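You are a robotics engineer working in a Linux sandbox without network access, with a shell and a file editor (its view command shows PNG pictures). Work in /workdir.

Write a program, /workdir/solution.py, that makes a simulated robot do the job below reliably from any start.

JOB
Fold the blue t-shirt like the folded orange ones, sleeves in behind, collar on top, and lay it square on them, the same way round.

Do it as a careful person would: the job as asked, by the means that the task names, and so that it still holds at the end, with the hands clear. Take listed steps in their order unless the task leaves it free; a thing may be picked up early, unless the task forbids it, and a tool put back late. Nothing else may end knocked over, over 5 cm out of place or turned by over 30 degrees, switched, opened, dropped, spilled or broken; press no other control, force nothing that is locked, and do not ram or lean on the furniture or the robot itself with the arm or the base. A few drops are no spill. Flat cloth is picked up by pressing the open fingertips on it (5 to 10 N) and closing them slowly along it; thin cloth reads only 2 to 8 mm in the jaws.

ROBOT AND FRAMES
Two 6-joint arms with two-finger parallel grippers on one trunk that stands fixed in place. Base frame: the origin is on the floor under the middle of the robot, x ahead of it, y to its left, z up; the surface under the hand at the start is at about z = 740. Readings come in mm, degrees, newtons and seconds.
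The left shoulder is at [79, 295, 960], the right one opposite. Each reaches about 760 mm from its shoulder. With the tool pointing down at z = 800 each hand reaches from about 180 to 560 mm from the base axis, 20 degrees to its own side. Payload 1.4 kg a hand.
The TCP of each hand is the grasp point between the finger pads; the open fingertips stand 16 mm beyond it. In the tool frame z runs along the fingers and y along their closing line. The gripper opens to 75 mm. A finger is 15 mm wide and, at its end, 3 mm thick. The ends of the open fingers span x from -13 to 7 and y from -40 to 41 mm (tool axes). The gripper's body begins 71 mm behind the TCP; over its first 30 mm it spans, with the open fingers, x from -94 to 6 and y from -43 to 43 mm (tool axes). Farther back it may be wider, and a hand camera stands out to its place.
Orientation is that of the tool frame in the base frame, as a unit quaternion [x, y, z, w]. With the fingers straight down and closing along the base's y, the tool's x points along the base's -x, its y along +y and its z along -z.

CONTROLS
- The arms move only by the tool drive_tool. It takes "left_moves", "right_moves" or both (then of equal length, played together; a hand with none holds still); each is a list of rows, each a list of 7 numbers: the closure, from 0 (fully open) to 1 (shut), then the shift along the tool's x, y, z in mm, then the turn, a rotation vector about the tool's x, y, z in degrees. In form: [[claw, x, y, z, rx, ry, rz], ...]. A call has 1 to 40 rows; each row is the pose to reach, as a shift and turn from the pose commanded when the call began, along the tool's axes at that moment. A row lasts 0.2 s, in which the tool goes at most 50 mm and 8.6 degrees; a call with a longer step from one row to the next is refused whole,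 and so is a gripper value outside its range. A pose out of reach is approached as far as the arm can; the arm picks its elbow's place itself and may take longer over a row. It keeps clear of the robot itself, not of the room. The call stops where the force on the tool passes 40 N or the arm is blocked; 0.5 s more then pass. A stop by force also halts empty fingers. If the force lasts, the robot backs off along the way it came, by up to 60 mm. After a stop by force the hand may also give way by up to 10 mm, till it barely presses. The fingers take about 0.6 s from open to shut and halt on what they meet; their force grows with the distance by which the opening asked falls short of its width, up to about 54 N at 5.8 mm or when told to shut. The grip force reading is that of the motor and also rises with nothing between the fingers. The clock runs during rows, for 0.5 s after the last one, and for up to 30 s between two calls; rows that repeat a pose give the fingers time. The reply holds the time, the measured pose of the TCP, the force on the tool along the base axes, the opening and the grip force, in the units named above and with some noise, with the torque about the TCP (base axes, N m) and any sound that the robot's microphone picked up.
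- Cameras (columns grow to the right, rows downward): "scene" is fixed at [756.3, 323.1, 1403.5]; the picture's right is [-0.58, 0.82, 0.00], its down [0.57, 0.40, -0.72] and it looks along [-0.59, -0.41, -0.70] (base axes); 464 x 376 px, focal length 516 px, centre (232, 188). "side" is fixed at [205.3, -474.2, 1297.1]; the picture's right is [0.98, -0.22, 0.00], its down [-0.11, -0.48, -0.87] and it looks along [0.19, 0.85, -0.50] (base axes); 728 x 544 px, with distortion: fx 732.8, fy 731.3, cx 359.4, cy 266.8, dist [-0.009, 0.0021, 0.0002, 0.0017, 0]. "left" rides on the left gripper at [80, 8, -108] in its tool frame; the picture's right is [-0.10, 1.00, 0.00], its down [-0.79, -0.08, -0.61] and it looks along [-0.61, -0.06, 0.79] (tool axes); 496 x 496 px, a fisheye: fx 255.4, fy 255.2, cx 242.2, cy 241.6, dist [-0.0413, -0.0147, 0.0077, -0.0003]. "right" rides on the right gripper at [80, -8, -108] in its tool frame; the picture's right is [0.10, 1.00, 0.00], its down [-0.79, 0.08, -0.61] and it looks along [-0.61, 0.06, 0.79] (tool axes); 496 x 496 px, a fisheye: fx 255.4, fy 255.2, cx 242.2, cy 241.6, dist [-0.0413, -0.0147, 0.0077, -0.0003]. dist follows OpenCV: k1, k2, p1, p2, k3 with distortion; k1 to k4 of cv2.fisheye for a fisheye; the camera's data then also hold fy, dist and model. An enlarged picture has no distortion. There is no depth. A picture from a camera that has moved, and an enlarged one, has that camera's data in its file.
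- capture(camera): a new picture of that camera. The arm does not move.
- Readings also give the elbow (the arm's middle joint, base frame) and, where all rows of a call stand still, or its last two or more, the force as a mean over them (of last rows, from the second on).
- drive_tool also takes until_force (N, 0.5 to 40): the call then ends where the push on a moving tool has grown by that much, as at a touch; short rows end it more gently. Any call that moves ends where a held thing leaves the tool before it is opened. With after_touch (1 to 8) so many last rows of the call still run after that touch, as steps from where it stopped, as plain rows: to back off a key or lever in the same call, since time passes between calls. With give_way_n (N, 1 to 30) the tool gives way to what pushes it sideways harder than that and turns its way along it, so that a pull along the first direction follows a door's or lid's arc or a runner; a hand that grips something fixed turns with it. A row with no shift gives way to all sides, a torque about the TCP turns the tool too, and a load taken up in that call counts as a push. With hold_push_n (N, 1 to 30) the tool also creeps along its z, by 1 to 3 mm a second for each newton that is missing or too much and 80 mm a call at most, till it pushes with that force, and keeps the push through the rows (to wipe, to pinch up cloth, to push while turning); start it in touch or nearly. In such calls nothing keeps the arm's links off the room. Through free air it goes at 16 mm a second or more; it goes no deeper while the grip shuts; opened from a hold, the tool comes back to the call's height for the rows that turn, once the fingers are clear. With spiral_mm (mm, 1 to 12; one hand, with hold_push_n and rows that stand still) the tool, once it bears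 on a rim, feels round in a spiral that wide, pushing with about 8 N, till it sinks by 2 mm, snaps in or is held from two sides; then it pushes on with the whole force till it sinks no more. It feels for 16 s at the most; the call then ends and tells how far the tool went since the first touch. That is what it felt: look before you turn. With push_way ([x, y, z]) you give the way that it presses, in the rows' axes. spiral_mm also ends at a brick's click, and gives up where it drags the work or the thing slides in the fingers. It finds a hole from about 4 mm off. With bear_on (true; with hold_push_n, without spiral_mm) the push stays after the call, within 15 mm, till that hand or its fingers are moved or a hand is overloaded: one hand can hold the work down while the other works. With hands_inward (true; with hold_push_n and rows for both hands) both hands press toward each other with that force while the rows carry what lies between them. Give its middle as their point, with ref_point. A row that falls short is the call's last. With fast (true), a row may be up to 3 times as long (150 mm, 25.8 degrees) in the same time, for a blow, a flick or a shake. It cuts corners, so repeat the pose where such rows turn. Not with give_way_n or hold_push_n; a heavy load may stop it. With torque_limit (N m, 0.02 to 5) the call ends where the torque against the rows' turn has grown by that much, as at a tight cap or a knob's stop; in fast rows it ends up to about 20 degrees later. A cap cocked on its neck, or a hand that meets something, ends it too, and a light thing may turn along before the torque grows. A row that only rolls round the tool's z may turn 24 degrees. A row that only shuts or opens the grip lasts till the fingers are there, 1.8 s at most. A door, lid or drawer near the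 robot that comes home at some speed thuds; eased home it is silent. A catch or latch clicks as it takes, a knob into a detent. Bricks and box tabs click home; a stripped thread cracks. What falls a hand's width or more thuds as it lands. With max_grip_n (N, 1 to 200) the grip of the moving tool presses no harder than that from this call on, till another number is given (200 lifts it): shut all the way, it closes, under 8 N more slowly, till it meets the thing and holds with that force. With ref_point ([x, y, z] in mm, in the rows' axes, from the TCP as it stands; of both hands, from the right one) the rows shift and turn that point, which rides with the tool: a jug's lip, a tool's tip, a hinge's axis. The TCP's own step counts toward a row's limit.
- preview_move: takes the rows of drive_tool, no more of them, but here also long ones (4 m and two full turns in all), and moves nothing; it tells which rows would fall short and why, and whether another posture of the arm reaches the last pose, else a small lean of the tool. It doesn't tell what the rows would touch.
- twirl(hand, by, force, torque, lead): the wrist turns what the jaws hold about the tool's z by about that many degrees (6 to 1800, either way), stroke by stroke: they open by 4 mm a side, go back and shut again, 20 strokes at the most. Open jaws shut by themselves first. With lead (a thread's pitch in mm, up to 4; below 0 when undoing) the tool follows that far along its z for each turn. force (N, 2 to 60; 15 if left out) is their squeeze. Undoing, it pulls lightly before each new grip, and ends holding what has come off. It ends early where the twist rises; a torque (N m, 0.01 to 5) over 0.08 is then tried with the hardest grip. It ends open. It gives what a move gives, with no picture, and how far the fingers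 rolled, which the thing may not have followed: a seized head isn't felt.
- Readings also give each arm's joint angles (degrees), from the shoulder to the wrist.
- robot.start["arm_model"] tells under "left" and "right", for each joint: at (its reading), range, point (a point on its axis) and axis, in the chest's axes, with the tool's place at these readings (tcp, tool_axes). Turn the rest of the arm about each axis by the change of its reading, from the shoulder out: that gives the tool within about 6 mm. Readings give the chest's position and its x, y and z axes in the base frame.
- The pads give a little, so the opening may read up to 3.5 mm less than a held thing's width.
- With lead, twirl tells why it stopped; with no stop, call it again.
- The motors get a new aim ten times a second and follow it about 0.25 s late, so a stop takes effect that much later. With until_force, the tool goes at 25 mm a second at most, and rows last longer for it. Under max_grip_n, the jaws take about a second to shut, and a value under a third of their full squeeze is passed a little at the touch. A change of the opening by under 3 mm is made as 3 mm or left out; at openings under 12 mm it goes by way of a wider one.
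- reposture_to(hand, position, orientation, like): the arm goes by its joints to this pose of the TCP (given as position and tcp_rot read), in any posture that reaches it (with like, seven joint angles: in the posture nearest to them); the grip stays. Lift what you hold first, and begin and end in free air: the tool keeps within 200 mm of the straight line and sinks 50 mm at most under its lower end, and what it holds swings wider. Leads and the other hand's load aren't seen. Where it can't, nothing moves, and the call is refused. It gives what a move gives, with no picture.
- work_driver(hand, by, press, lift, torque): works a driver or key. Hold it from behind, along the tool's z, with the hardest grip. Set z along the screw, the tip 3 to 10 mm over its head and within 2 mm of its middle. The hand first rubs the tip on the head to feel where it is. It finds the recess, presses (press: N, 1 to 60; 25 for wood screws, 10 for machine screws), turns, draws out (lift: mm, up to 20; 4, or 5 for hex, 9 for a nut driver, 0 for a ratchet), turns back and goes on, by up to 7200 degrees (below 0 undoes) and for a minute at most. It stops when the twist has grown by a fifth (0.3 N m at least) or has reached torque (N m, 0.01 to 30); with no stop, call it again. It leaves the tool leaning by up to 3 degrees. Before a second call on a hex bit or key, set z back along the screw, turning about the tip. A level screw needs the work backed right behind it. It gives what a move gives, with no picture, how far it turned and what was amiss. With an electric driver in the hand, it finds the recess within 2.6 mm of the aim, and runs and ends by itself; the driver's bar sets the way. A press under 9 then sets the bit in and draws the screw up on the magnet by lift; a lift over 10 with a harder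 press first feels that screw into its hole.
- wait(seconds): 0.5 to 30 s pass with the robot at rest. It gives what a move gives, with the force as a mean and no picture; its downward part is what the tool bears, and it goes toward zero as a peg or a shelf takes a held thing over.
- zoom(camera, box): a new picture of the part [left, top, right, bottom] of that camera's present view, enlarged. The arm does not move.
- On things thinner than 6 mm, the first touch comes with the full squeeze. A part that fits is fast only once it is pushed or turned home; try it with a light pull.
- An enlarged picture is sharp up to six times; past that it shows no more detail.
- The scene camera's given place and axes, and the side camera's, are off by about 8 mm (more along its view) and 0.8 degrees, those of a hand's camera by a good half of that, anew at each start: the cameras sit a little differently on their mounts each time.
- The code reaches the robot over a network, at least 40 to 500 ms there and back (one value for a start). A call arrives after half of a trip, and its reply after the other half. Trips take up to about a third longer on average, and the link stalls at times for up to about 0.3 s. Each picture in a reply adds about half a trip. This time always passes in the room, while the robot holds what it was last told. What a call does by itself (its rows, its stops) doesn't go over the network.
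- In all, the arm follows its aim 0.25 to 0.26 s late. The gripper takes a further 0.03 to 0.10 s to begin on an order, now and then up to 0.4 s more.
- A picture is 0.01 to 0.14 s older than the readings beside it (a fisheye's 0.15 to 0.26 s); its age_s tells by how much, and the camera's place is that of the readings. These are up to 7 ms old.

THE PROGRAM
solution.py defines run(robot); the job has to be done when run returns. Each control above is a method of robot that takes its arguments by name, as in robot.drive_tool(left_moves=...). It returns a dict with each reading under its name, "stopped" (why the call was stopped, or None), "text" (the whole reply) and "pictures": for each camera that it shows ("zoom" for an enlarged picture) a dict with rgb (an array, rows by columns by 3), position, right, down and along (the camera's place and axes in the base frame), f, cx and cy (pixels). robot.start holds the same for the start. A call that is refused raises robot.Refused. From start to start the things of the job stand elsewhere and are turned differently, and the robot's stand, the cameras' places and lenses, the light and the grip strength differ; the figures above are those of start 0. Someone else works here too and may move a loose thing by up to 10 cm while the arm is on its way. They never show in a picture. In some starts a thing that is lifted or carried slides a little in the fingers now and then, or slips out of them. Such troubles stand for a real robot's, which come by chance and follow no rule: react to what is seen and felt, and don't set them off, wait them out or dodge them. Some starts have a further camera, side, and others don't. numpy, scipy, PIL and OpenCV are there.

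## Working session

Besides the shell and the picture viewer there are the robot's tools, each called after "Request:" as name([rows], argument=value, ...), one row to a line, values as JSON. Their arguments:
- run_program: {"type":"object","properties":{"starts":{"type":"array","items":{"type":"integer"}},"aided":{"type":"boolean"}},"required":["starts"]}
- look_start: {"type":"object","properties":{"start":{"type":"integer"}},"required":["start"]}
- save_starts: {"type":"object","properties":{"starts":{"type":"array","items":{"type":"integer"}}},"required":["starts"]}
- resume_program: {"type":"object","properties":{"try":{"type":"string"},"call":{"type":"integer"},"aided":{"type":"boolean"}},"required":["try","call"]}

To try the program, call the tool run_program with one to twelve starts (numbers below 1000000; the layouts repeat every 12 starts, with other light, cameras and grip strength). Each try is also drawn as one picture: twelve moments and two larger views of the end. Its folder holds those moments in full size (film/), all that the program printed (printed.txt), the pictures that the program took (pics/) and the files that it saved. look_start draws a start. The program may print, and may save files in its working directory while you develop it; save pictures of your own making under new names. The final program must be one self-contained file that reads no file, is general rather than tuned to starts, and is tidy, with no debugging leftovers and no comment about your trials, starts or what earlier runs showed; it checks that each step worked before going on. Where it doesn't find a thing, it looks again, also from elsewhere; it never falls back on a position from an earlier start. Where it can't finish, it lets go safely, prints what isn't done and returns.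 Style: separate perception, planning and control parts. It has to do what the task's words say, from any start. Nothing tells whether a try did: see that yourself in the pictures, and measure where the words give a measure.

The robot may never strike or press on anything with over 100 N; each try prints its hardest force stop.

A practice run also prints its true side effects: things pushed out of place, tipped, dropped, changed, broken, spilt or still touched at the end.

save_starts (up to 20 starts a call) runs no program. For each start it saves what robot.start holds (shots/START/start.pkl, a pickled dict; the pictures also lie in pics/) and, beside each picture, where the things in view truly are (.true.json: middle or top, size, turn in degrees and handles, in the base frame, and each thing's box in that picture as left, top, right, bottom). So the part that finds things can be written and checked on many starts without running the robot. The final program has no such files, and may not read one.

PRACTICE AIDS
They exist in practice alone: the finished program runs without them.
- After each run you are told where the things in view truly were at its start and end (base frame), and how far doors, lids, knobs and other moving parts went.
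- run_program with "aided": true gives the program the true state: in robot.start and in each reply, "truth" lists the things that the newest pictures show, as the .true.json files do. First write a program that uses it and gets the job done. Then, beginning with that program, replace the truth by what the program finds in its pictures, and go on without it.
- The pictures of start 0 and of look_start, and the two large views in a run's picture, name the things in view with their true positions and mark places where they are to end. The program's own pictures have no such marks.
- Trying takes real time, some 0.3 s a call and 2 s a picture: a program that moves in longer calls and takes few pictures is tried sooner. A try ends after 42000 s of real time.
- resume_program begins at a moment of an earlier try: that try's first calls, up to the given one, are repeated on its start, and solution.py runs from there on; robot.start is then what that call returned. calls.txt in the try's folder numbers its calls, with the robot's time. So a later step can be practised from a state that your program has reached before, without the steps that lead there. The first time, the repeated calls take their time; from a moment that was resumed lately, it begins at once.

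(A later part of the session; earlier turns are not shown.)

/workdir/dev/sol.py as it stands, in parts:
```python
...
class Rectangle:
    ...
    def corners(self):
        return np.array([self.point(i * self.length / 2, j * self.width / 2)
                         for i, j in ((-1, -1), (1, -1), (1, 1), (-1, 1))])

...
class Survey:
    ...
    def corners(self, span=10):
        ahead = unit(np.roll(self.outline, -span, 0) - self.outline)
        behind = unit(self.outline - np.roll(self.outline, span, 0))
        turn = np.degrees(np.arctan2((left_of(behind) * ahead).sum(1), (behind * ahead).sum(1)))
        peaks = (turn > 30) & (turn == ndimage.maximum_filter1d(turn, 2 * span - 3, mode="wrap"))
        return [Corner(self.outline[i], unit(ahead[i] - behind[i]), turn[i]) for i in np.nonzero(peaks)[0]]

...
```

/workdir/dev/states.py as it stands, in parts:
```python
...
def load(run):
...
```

View /workdir/start0/pics/000_scene.png

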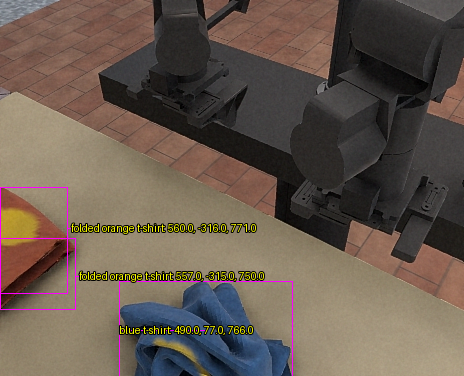

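```bash
cd /workdir/runs && ls 018_start35 | grep -v shot | head -80; cat ../dev/mont.py; ls 018_start35/film 016_start3; cat ../dev/brief.sh
```

```text
calls.pkl
calls.txt
film
film.png
log.txt
look_01_start_orange.pkl
look_02_spread_blue.pkl
look_03_spread_blue.pkl
look_04_spread_blue.pkl
look_05_spread_blue.pkl
look_06_spread_blue.pkl
look_07_spread_blue.pkl
look_08_spread_blue.pkl
look_09_tuck_blue.pkl
look_10_halve_blue.pkl
look_11_stack_orange.pkl
look_12_stack_blue.pkl
look_13_inspect_blue.pkl
pics
printed.txt
solution.py
state_028_spread.pkl
state_050_spread.pkl
state_064_spread.pkl
state_073_spread.pkl
state_089_spread.pkl
state_103_spread.pkl
state_115_spread.pkl
state_127_tuck.pkl
state_137_halve.pkl
state_147_stack.pkl
state_161_inspect.pkl
top_01_start_orange.png
top_02_spread_blue.png
top_03_spread_blue.png
top_04_spread_blue.png
top_05_spread_blue.png
top_06_spread_blue.png
top_07_spread_blue.png
top_08_spread_blue.png
top_09_tuck_blue.png
top_10_halve_blue.png
top_11_stack_orange.png
top_12_stack_blue.png
top_13_inspect_blue.png
import sys,cv2,numpy as np,pickle
# mont.py out cols size files...
out,cols,size=sys.argv[1],int(sys.argv[2]),int(sys.argv[3]);ims=[]
for f in sys.argv[4:]:
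    im=pickle.load(open(f,'rb'))['pic']['rgb'][...,::-1].copy() if f.endswith('.pkl') else cv2.imread(f)
    k=size/max(im.shape[:2]);im=cv2.resize(im,None,fx=k,fy=k,interpolation=cv2.INTER_AREA if k<1 else cv2.INTER_CUBIC)
    ims.append(im)
H=max(i.shape[0] for i in ims);W=max(i.shape[1] for i in ims)
ims=[np.pad(i,((0,H-i.shape[0]),(0,W-i.shape[1]),(0,0))) for i in ims]
while len(ims)%cols: ims.append(np.zeros_like(ims[0]))
cv2.imwrite(out,np.vstack([np.hstack(ims[i:i+cols]) for i in range(0,len(ims),cols)]))
016_start3:
aim_1.pkl
aim_2.pkl
calls.pkl
calls.txt
film
film.png
grip_left.png
grip_right.png
log.txt
mid_scene.png
pics
pile_2_left.png
pile_2_right.png
pile_2_scene.png
printed.txt
shot_003_left_z.pkl
shot_004_right_z.pkl
shot_009_left.pkl
shot_010_right.pkl
shot_011_left_z.pkl
shot_012_right_z.pkl
shot_017_scene_z.pkl
shot_022_left.pkl
shot_023_left_z.pkl
shot_024_right.pkl
shot_025_right_z.pkl
shot_026_scene_z.pkl
solution.py
top_1.png

018_start35/film:
00_0s.png
01_11s.png
02_38s.png
03_55s.png
04_76s.png
05_89s.png
06_110s.png
07_131s.png
08_151s.png
09_172s.png
10_213s.png
11_230s.png
#!/bin/bash
for d in "$@"; do echo "== $d"; grep '^>> \|^PREVIEW\|TEXT\|^[a-zA-Z.]*Error\|^sol\.' $d/log.txt | grep -v '>> END\|>> LOOK\|>> SET DOWN\|^sol\.' | sed 's/^>> //; s/ | first.*//' | cut -c1-${W:-170}; done
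```

```bash
cd /workdir/runs && python3 ../dev/mont.py /tmp/m.png 3 500 018_start35/top_01_start_orange.png 018_start35/top_09_tuck_blue.png 018_start35/top_10_halve_blue.png 018_start35/top_12_stack_blue.png 018_start35/top_13_inspect_blue.png 016_start3/top_1.png
```

```text
(no output)
```

View /tmp/m.png

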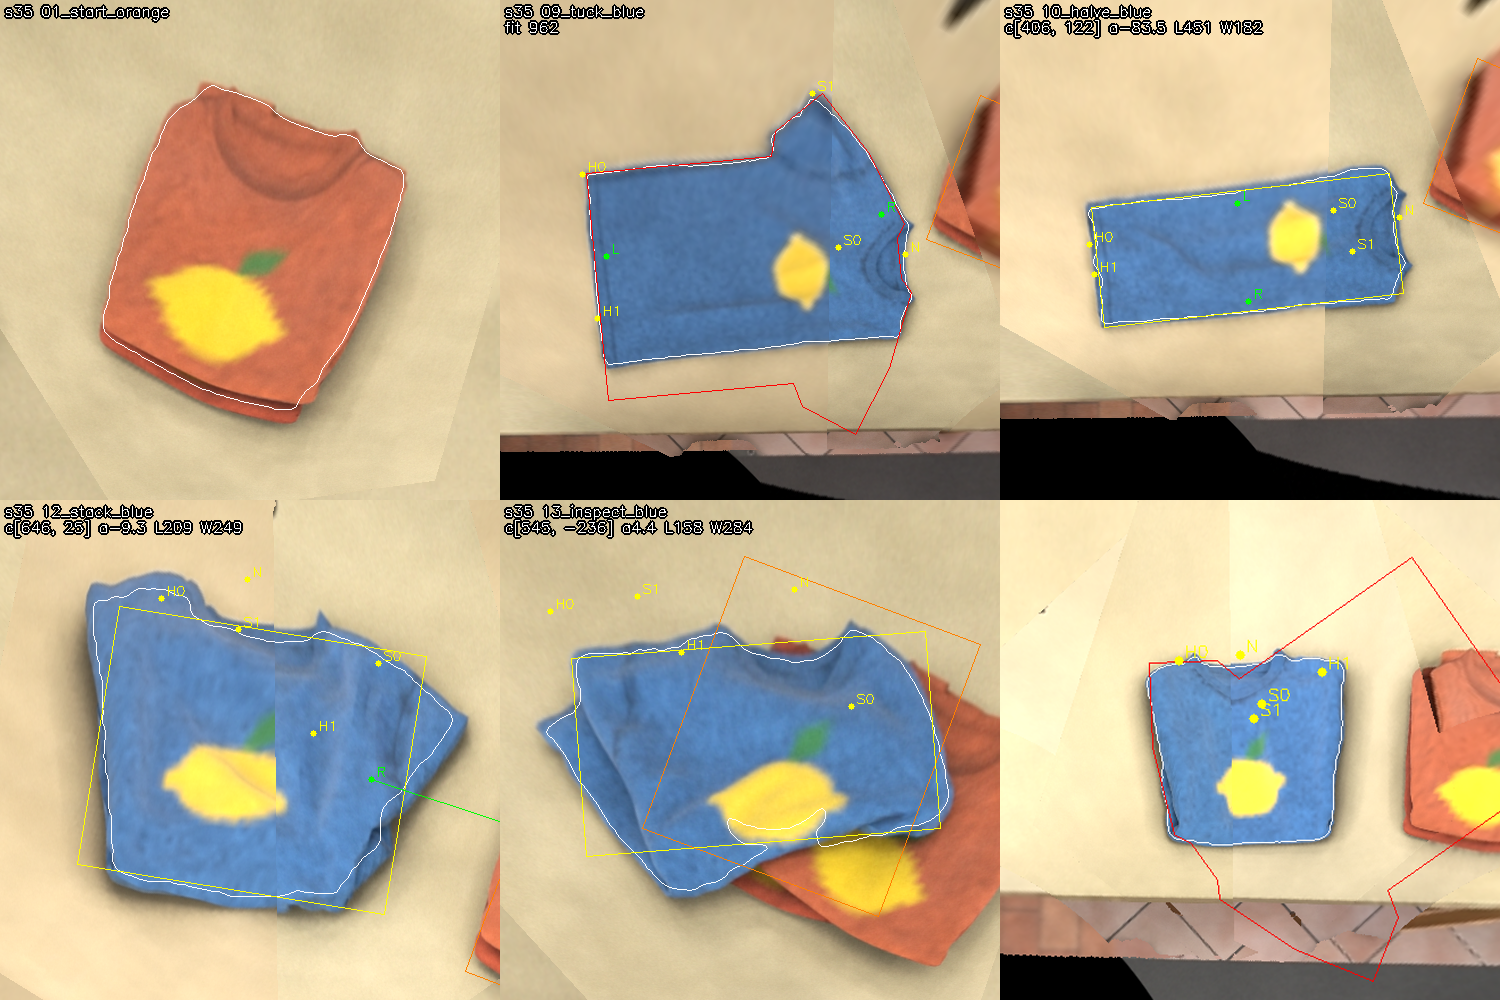

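View /workdir/runs/018_start35/film.png

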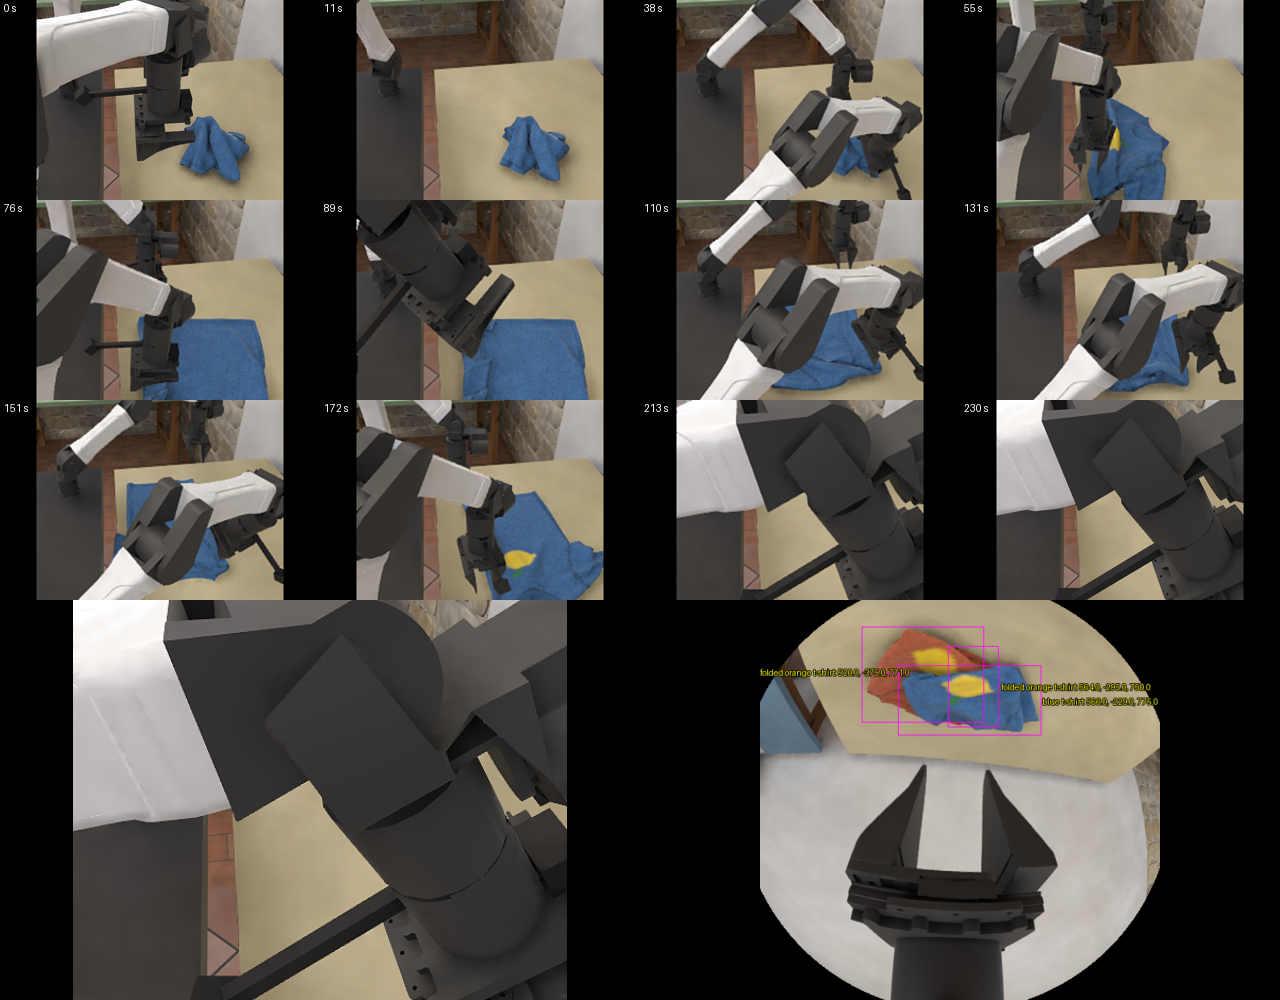

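```bash
cd /workdir/runs && python3 ../dev/mont.py /tmp/m.png 3 520 016_start3/grip_left.png 016_start3/grip_right.png 016_start3/mid_scene.png 016_start3/pile_2_left.png 016_start3/pile_2_right.png 016_start3/shot_025_right_z.pkl; cat 016_start3/log.txt | cut -c1-260 | tail -40; cat ../dev/kit.py
```

```text
  planned 3 points 2 rows 0.01
#2 drive_tool t=171.7 real=18/25 rows=2 {'fast': False} L [319, 65, 812] F[6, -5, -2] w10.4 R [494, 113, 829] F[-14, -13, -2] w7.2 
#3 zoom left real=4
#4 zoom right real=7
END STANCE 0.6805555555555556 {'left': array([ 343. ,   66.5,  755. , -100. ,   20. ,    0. ]), 'right': array([ 343. , -106.5,  755. ,  -80. ,    0. ,    0. ])}
  planned 32 points 34 rows 0.18
#6 drive_tool t=181.3 real=93/137 rows=34 {'fast': True} L [290, 81, 860] F[1, 2, -4] w40.0 R [299, -95, 865] F[-1, 0, -3] w40.6 
  planned 11 points 8 rows 0.01
#8 drive_tool t=184.1 real=1/139 rows=8 {'fast': True} L [246, 184, 1120] F[0, -1, -1] w40.0 R [261, -162, 1131] F[-1, 0, -3] w40.6 
#9 capture left real=1
#10 capture right real=1
#11 zoom left real=1
#12 zoom right real=1
LOOK 1 call 12 area 56693 print 8168 fit Spread(origin=array([ 412.1, -133.3]), angle=np.float64(125.08342998793147), score=np.float64(112.90294844352451)) Rectangle(centre=array([436.7, -14.2]), angle=1.6370517015457153, length=248.4700927734375, width=259.04
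PACKET [436.6 -16.7] 1.3019700120636897 249.2194556205145 241.00000000000003
  planned 18 points 18 rows 0.01
#14 drive_tool t=191.8 real=40/184 rows=18 {'fast': True} L [246, 184, 1120] F[-1, -1, -1] w40.0 R [449, -96, 762] F[-1, -2, 8] w5.8 
GRAB ('right', array([ 438.7, -108.7,  740. ,    1.3,    0. ,    0. ]), 'err', array([ 1.8, -5.3,  7.1,  0.4, -1.1, -0.5]), 5.8)
  planned 8 points 10 rows 0.0
#16 drive_tool t=195.1 real=37/229 rows=10 {'fast': False} L [246, 184, 1120] F[0, -1, -1] w40.0 R [449, -283, 842] F[9, 0, 0] w5.5 
#17 zoom scene real=5
  planned 12 points 13 rows 0.0
#19 drive_tool t=199.7 real=45/286 rows=13 {'fast': False} L [246, 184, 1120] F[0, -1, -1] w40.0 R [447, -473, 898] F[2, 0, -3] w39.7 
  planned 7 points 5 rows 0.01
#21 drive_tool t=201.9 real=1/288 rows=5 {'fast': True} L [216, 149, 1121] F[0, 2, -4] w40.0 R [537, -325, 1055] F[-13, 0, -8] w39.7 
#22 capture left real=1
#23 zoom left real=1
#24 capture right real=1
#25 zoom right real=1
#26 zoom scene real=1
END [{'name': 'blue t-shirt', 'centre': [446.0, -304.0, 789.0], 'corners': [[541.0, -447.0, 795.0], [562.0, -190.0, 751.0], [351.0, -189.0, 795.0], [339.0, -404.0, 790.0]], 'top_z': 814.0, 'own_corners': [[568.0, -207.0, 764.0], [538.0, -406.0, 790.0], [497.0,
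"""helpers for trials"""
from dbg import *
from sol import *
import sol
NAMES=['H0','H1','S0','S1']
PILES={k:((v[0],v[1],771),v[2]) for k,v in enumerate([(560,-316,-92),(450,-377,-80),(494,-412,-107),(443,-321,-93),(141,-578,-158),(611,74,-58),(536,-462,-105),(416,-426,-103),(109,-698,-122),(512,-353,-114),(469,-330,-65),(569,-292,-111)])}
def mine(C,p): return rot_z((C.errors['right'][0]-C.errors['left'][0])/2)@np.array(p,float)
def pile_of(C,st):
    c,yaw=PILES[st%12];return Rectangle(mine(C,c)[:2],yaw+90+bearing(mine(C,[1,0,0])),244,215)
def load_cal(run):
    C=pickle.load(open(f'/workdir/runs/{run}/cal.pkl','rb'))
    if int(run[:3])<14: C.mounts={h:(s-[0,0,16],l) for h,(s,l) in C.mounts.items()}
    return C
def resume(robot,cal,aim):
    C=load_cal(cal);A=Arms(robot,C);a=pickle.load(open(f'/workdir/runs/{aim}.pkl','rb'));A.aims=[a[h] for h in HANDS] if isinstance(a,dict) else a
    A.row.widths=np.array([40.,40]);A.space.pile=pile_of(C,start_no());return C,A
def save(A,tag): pickle.dump(A.aims,open(f'aim_{tag}.pkl','wb'))
def box_for(pic,pts,pad=10):
    px=pic.project(np.c_[pts,np.full(len(pts),750.)]);lo,hi=px.min(0)-pad,px.max(0)+pad;s=min((hi-lo).max(),495);c=np.clip((lo+hi)/2,s/2,496-s/2)
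    return [*(c-s/2),*(c+s/2)]
def do(A,r): t=time.time();rows=r.rows();log('  planned',len(r.wish),'points',len(rows),'rows',round(time.time()-t,2));A.play(rows)
def see(A,C,robot,tag,marks=(),move=True,at=(450,50)):
    if move: r=A.route();r.move({h:survey_pose(h,np.array(at)) for h in HANDS},QUICK);r.pause(2);do(A,r)
    P=[A.picture(h) for h in HANDS];S=Survey(P,C.table)
    S=Survey(P+[A.picture(p.hand,box_for(p,S.outline,14)) for p in P],C.table)
    save(A,tag);b=blue(robot.truth);S.own=np.array([mine(C,p)[:2] for p in b['own_corners']+[b['neck']]]);S.fit=fit_spread(S)[0]
    draw(S,f'top_{tag}.png',[(p,n,(0,255,255)) for p,n in zip(S.own,NAMES+['N'])]+[(p,'',(0,255,0)) for p in marks],[S.fit.on_table(SHIRT)],half=330)
    log('LOOK',tag,'call',robot.n,'area',int(S.area),'print',int(S.print_area),'fit',S.fit,Rectangle.around(S.outline),b)
    return S
def edge_point(S,p,d):
    t=np.arange(0,400,1.);o=S.shape.outside(p+t[:,None]*d)>0
    return p+t[np.argmax(o)]*d
def straight_edge(S,p,d,half=130):
    E=np.array([edge_point(S,p+t*left_of(d),d) for t in np.linspace(-half,half,11)]);c=E.mean(0);v=np.linalg.svd(E-c)[2][0]
    n=left_of(v);return c,n*np.sign(n@d)
def strip_frame(S,up):
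    R=Rectangle.around(S.outline);v=R.along if R.length>R.width else left_of(R.along);v=v*np.sign(v@up)
    c1,n1=straight_edge(S,R.centre,left_of(v),110);c2,n2=straight_edge(S,R.centre,-left_of(v),110)
    v=-left_of(unit(n1-n2));c=(c1+c2)/2;t=(S.outline-c)@v;hem=edge_point(S,c,-v)
    log('STRIP width',norm(c1-c2),'length',t.max()-(hem-c)@v)
    return hem,v,t.max()-(hem-c)@v
def grab(A,P,width,slides=None):
    r=A.route();add_pinch(r,P,width,slides);do(A,r)
    log('GRAB',*[(h,p,'err',A.pose(h)-p,A.opening(h)) for h,p in P.items()])
    if min(A.opening(h) for h in P)<1.2: raise Failure('empty')
def holding(A,P):
    r=A.route();r.jaws(P,0.);return r
def synth(P):
    S=Survey.__new__(Survey);S.grid=g=Grid((-100,-900),(1000,800),CELL);S.mask=filled(g,P);S.shape=Shape(g,S.mask);S.print_area=0
    S.outline=resample(P,4.);S.outline=S.outline if polygon_area(S.outline)>0 else S.outline[::-1];S.centre=g.points[S.mask].mean(0);return S
```

View /tmp/m.png

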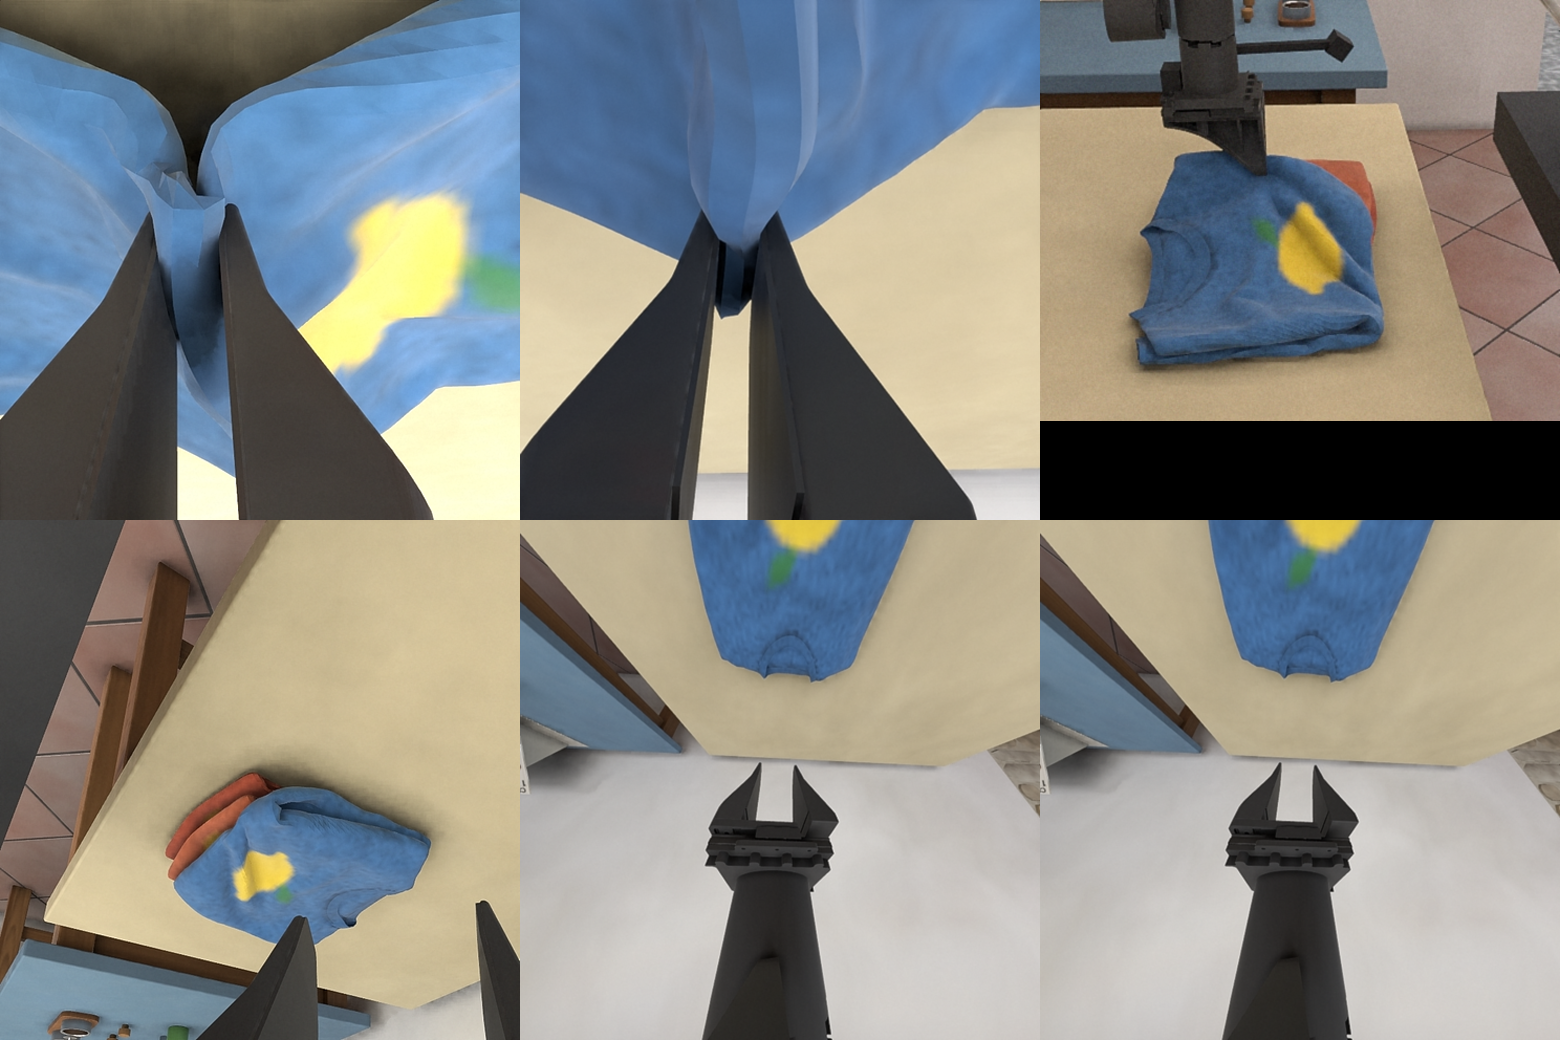

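```bash
cd /workdir/runs && for s in 25 26 31 34 35; do echo "== $s"; grep '^>> \|TEXT\|^PREVIEW' 018_start$s/log.txt | grep -A9 'STEP halve' | grep -v 'LOOK\|END' | cut -c1-220 | head -24; done
```

```text
== 25
>> STEP halve call 166 t 243.2
>> box c[426, 16] a98.1 L454 W185 ragged 8 -7
>> packet lay [300, -80] 0.0 238 12.5 [270, 270]
>> pinch ('l', [353, -2, 8, 30], 'err', [-1, 0, 2], 12.6) ('r', [502, 19, 8, 30], 'err', [3, 12, 8], 5.4)
>> STEP stack call 176 t 267.9
>> pile c[432, -378] a9.8 L235 W208
>> box c[455, -94] a59.5 L197 W145 ragged 27 -54
== 26
>> STEP halve call 176 t 233.1
>> box c[482, -24] a94.5 L451 W190 ragged 16 -6
>> packet lay [480, -120] -5.0 238 3.3 [270, 270]
>> pinch ('l', [405, -35, 5, 30], 'err', [0, -13, 5], 12.3) ('r', [557, -23, 5, 30], 'err', [7, 0, 8], 4.8)
    TEXT stopped in row 15 (left hand): the held thing left the tool; the commanded pose is now the measured one
>> PRINT halve: stopped in row 15 (left hand): the held thing left the tool; the commanded pose is now the measured one
>> SET DOWN Traceback (most recent call last):
>> STEP halve call 188 t 262.5
>> STEP spread call 194 t 264.3
>> lie score 278 origin [443, -176] angle 152 wings 0.55 0.0 face False
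>> HOLD outline 6.1 rank 0 gap 169 slack True lay [320, 80] -5.0 350 4.4 None | first [('outline', 6.1), ('outline', 6.7), ('outline', 6.9), ('outline', 7.1), ('outline', 7.3)]
>> pinch ('l', [341, 37, 51, 0], 'err', [15, -12, 7], 5.7) ('r', [495, -31, 42, 10], 'err', [-1, 9, 8], 4.2)
>> taut 165 -> 239
>> STEP spread call 204 t 288.4
>> lie score 346 origin [402, -69] angle 80 wings 0.0 0.68 face False
== 31
>> STEP halve call 205 t 341.0
>> box c[390, 68] a-80.0 L447 W181 ragged 16 -5
>> packet lay [420, -80] -5.0 238 7.7 [90, 90]
>> pinch ('l', [465, 89, 10, 0], 'err', [13, 2, 3], 5.3) ('r', [317, 63, 10, 20], 'err', [-2, 7, 5], 0.0)
>> PRINT halve: a pinch came up empty
>> SET DOWN Traceback (most recent call last):
>> STEP halve call 215 t 362.7
>> box c[409, 81] a-80.7 L418 W183 ragged 15 -10
>> STEP spread call 221 t 365.1
>> lie score 193 origin [494, 69] angle 280 wings 0.82 0.0 face True
>> HOLD outline 6.0 rank 0 gap 411 slack True lay [300, 180] -5.0 385 2.4 None | first [('outline', 6.0), ('outline', 6.1), ('outline', 6.1), ('outline', 6.2), ('outline', 6.3)]
>> pinch ('l', [308, 263, 103, 0], 'err', [7, 2, -1], 6.0) ('r', [520, -88, 134, 0], 'err', [8, 8, 3], 7.2)
>> taut 407 -> 469
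>> TIMEOUT
== 34
>> STEP halve call 104 t 139.5
>> box c[407, 65] a92.8 L449 W187 ragged 17 -6
>> packet lay [320, 240] 20.0 238 5.9 [270, 280]
    TEXT left hand out of reach, approached as far as the arm can: row 28 (row 28: the arm would meet the other arm; short by 8.0 mm and 2.0 degrees)
>> pinch ('l', [328, 54, 3, 20], 'err', [-3, -3, 22], 55.1) ('r', [483, 61, 13, 20], 'err', [15, 3, 5], 4.1)
>> PRINT halve: a hand fell short
>> SET DOWN Traceback (most recent call last):
    TEXT left hand out of reach, approached as far as the arm can: row 1 (row 1: the arm would meet the other arm; short by 8.0 mm and 1.0 degrees)
>> PRINT letting go: a hand fell short
>> STEP halve call 116 t 158.1
>> box c[421, 66] a93.0 L424 W193 ragged 12 -9
>> STEP spread call 122 t 160.3
>> lie score 86 origin [342, 84] angle 95 wings 0.83 0.0 face True
>> HOLD outline 6.1 rank 0 gap 417 slack True lay [300, 180] -5.0 385 3.3 None | first [('outline', 6.1), ('outline', 6.2), ('outline', 6.3), ('outline', 6.3), ('outline', 6.5)]
>> pinch ('l', [497, 255, 40, 0], 'err', [3, 1, 1], 7.8) ('r', [362, -139, 56, 0], 'err', [-4, -6, 1], 7.0)
>> taut 413 -> 470
>> STEP spread call 132 t 181.3
== 35
>> STEP halve call 137 t 186.1
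>> box c[406, 122] a-83.5 L451 W182 ragged 12 -11
>> packet lay [560, 40] -10.0 214 2.0 [80, 100]
>> pinch ('l', [476, 137, -3, 0], 'err', [0, 0, 2], 4.4) ('r', [329, 120, 17, 25], 'err', [-1, -8, 0], 3.6)
>> STEP stack call 147 t 210.9
>> pile c[551, -280] a-20.4 L232 W201
>> box c[646, 25] a-9.3 L209 W249 ragged 29 -30
```

```bash
cd /workdir/runs && for s in 28 29 32; do W=200 ../dev/brief.sh 018_start$s | head -32; done; python3 - <<'E'
import sys,pickle,glob
sys.path.insert(0,'/workdir/dev')
import sol,numpy as np
for s in range(24,36):
    f=sorted(glob.glob(f'/workdir/runs/018_start{s}/look_01*'))[0]
    d=pickle.load(open(f,'rb'));t=d['table'];print(s%12,np.round(t.corners()).astype(int).tolist(),round(t.angle))
E
```

```text
== 018_start28
FAILED Traceback (most recent call last):
== 018_start29
pile c[598, 73] a31.9 L234 W209
STEP spread call 28 t 25.8
lie score 271 origin [486, 376] angle 175 wings 0.0 0.56 face False
PRINT spread: no hold on the shirt is in reach
STEP spread call 36 t 50.0
lie score 273 origin [256, 213] angle 72 wings 0.57 0.0 face False
PRINT spread: no hold on the shirt is in reach
STEP spread call 44 t 66.3
lie score 272 origin [485, 377] angle 176 wings 0.0 0.56 face False
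PRINT spread: no hold on the shirt is in reach
STEP spread call 52 t 83.8
lie score 275 origin [486, 377] angle 175 wings 0.0 0.56 face False
PRINT spread: no hold on the shirt is in reach
STEP spread call 60 t 101.5
lie score 273 origin [484, 377] angle 176 wings 0.0 0.56 face False
PRINT spread: no hold on the shirt is in reach
STEP spread call 68 t 118.4
lie score 271 origin [286, 165] angle 349 wings 0.0 0.63 face False
PRINT spread: no hold on the shirt is in reach
STEP spread call 76 t 135.4
lie score 268 origin [484, 378] angle 175 wings 0.0 0.56 face False
PRINT spread: no hold on the shirt is in reach
STEP spread call 84 t 152.1
lie score 274 origin [486, 375] angle 175 wings 0.0 0.56 face False
PRINT spread: no hold on the shirt is in reach
STEP spread call 92 t 168.9
lie score 268 origin [484, 377] angle 175 wings 0.0 0.56 face False
PRINT spread: no hold on the shirt is in reach
STEP spread call 100 t 186.5
lie score 269 origin [257, 211] angle 73 wings 0.58 0.0 face False
PRINT spread: no hold on the shirt is in reach
== 018_start32
pile c[104, -693] a-30.8 L240 W217
STEP spread call 28 t 20.0
lie score 268 origin [327, -469] angle 55 wings 0.0 0.53 face False
HOLD outline 7.5 rank 8 gap 137 slack True lay [320, -260] 10.0 350 5.5 None
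pinch ('l', [317, -253, -69, 30], 'err', [-7, -4, 5], 8.6) ('r', [345, -387, -27, 0], 'err', [1, 1, 2], 4.3)
taut 133 -> 191
PRINT spread: the arms have no room for this move
STEP spread call 50 t 58.8
lie score 352 origin [393, -166] angle 263 wings 0.0 0.52 face False
HOLD outline 7.4 rank 0 gap 205 slack True lay [320, -260] 10.0 350 5.5 None
pinch ('l', [385, -235, -66, 35], 'err', [-9, -7, 7], 5.5) ('r', [571, -322, -35, 10], 'err', [-4, -5, 5], 8.6)
taut 201 -> 420
PRINT spread: the arms have no room for this move
STEP spread call 72 t 86.2
lie score -98 origin [467, -450] angle 99 wings 0.22 0.01 face True
HOLD outline 6.9 rank 0 gap 249 slack True lay [320, -260] 10.0 350 5.5 None
pinch ('l', [357, -248, -40, 35], 'err', [-5, -16, 11], 8.2) ('r', [604, -273, 19, 20], 'err', [1, 0, 3], 4.7)
taut 245 -> 421
PRINT spread: the arms have no room for this move
STEP spread call 92 t 113.0
lie score 309 origin [487, -119] angle 303 wings 0.48 0.0 face False
HOLD outline 7.0 rank 0 gap 205 slack True lay [320, -260] 10.0 350 5.5 None
pinch ('l', [366, -278, -47, 45], 'err', [7, -4, 11], 13.7) ('r', [569, -312, -13, 10], 'err', [2, 4, 5], 8.2)
taut 201 -> 212
STEP spread call 106 t 138.0
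lie score 332 origin [307, -232] angle 169 wings 0.0 0.37 face False
HOLD outline 6.1 rank 3 gap 227 slack True lay [320, -260] 10.0 350 5.5 None
PREVIEW left hand would fall short: row 23, 24, 25 (row 23: the arm would meet the other arm; short by 26.0 mm and 1.0 degrees; another posture of the arm reaches the last pose)
pinch ('l', [326, -298, -41, 45], 'err', [-78, 470, 365], 39.4) ('r', [532, -202, 50, 0], 'err', [-254, -40, 365], 39.8)
PRINT spread: left hand would fall short: row 23, 24, 25 (row 23: the arm would meet the other arm; short by 26.0 mm and 1.0 degrees; another posture of the arm reaches the last pose)
STEP spread call 115 t 145.2
0 [[883, -697], [885, 588], [191, 589], [189, -696]] 90
1 [[193, -648], [894, -647], [893, 645], [192, 644]] 0
2 [[957, -798], [955, 497], [255, 496], [257, -799]] 90
3 [[923, -732], [970, 567], [262, 592], [216, -707]] 88
4 [[226, -1199], [1156, -271], [651, 235], [-279, -693]] 45
5 [[726, -385], [1231, 108], [327, 1035], [-179, 541]] 44
6 [[964, -845], [952, 458], [246, 452], [258, -851]] 91
7 [[225, -739], [926, -718], [888, 569], [187, 548]] 2
8 [[124, -1247], [1028, -316], [520, 178], [-384, -753]] 46
9 [[226, -649], [930, -673], [972, 618], [269, 641]] -2
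10 [[930, -706], [945, 587], [244, 595], [229, -697]] 89
11 [[200, -683], [900, -675], [887, 600], [187, 593]] 1
```

```bash
cd /workdir/runs && ls 010_start3 011_start3 014_start3 | grep -i 'png\|:' ; python3 ../dev/mont.py /tmp/m.png 4 420 010_start3/top_*.png 011_start3/top_*.png; ls ../dev/old; cat ../dev/old/exp4.py | head -120
```

```text
010_start3:
film.png
top_0.png
top_1.png
top_2.png
top_3.png
top_4.png
011_start3:
film.png
top_0.png
top_1.png
top_2.png
top_3.png
014_start3:
film.png
top_0.png
a_base.py
b_vision.py
c_survey.py
c_tshirt.py
d_plan.py
dev
e_control.py
sol_ctx4a.py
src_ctx4bcat: ../dev/old/exp4.py: No such file or directory
```

View /tmp/m.png

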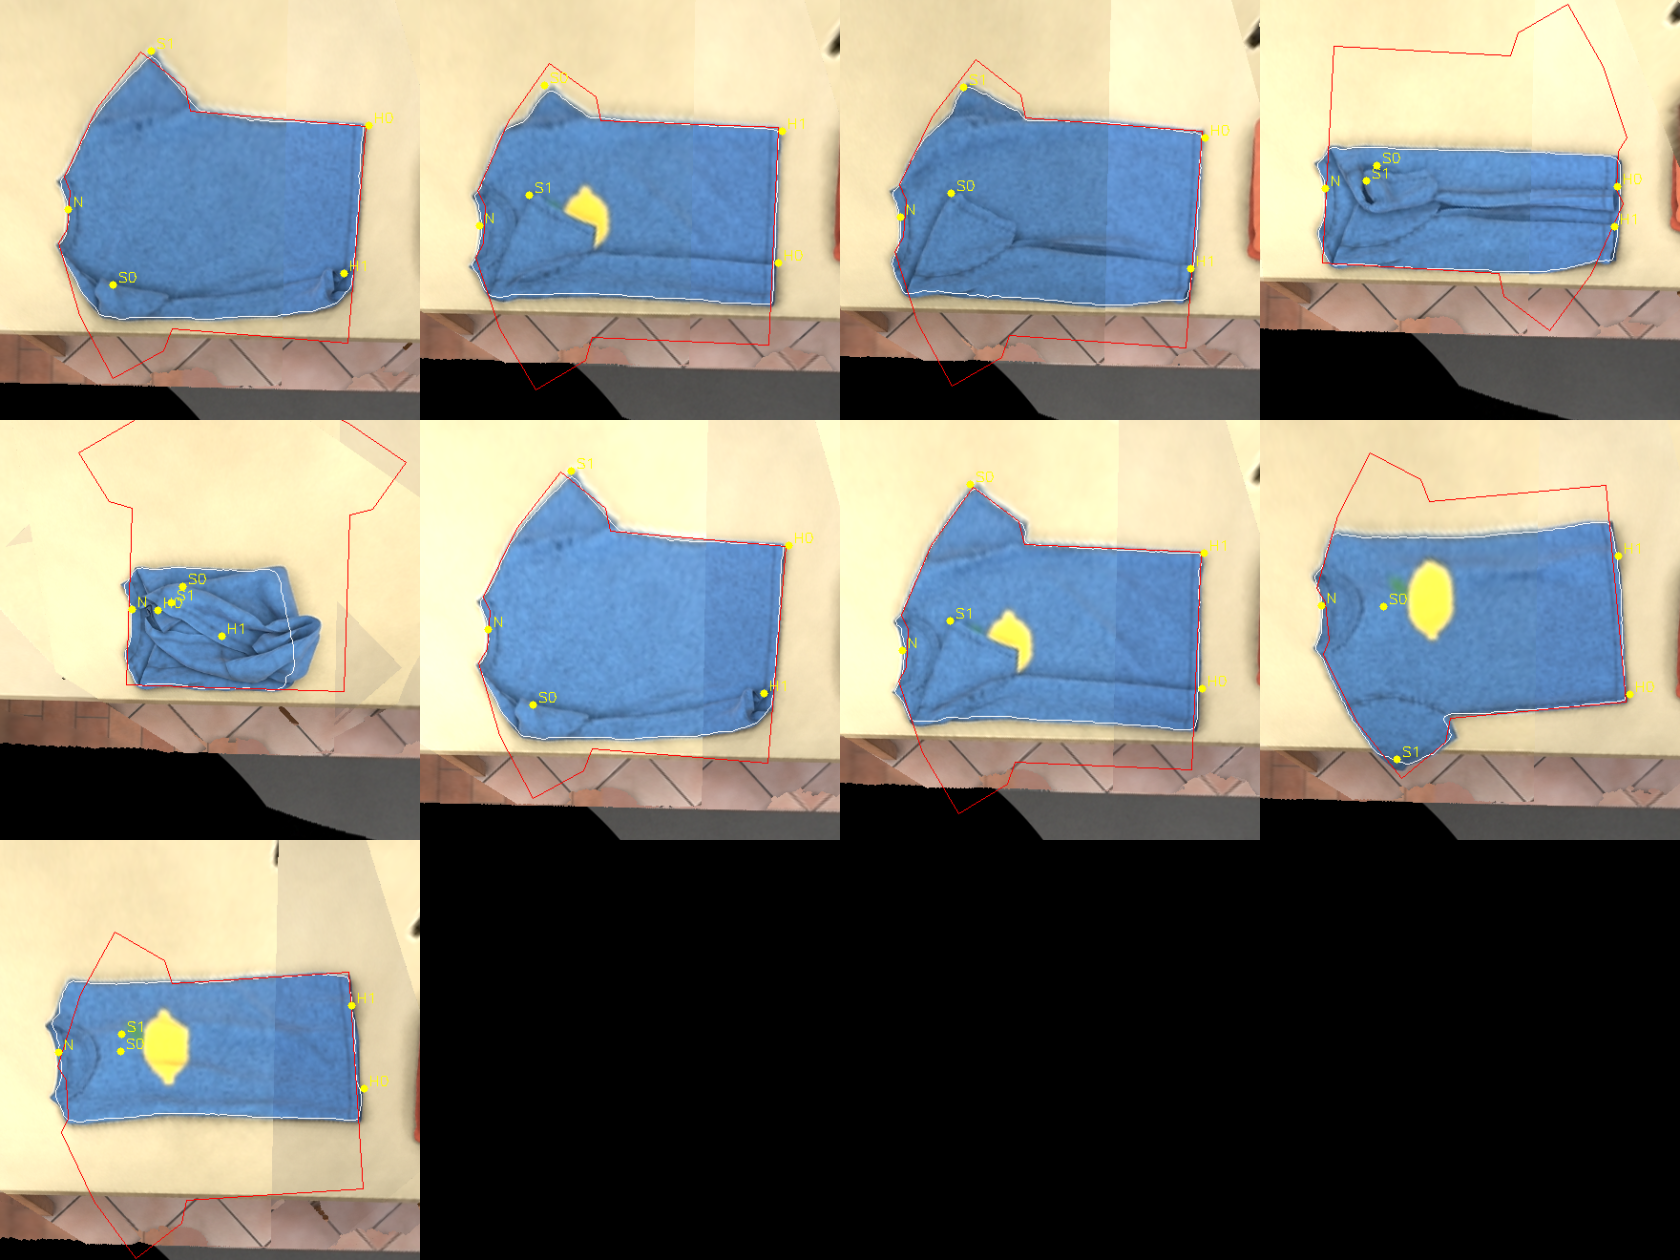

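```bash
cd /workdir/runs && python3 ../dev/mont.py /tmp/m1.png 6 320 $(ls 018_start26/top_*blue.png | head -12) $(ls 018_start34/top_*blue.png | head -6) $(ls 018_start35/top_*blue.png | head -6); python3 ../dev/mont.py /tmp/m2.png 6 320 $(ls 018_start31/top_*blue.png | head -12) $(ls 018_start33/top_*blue.png | head -12)
```

```text
(no output)
```

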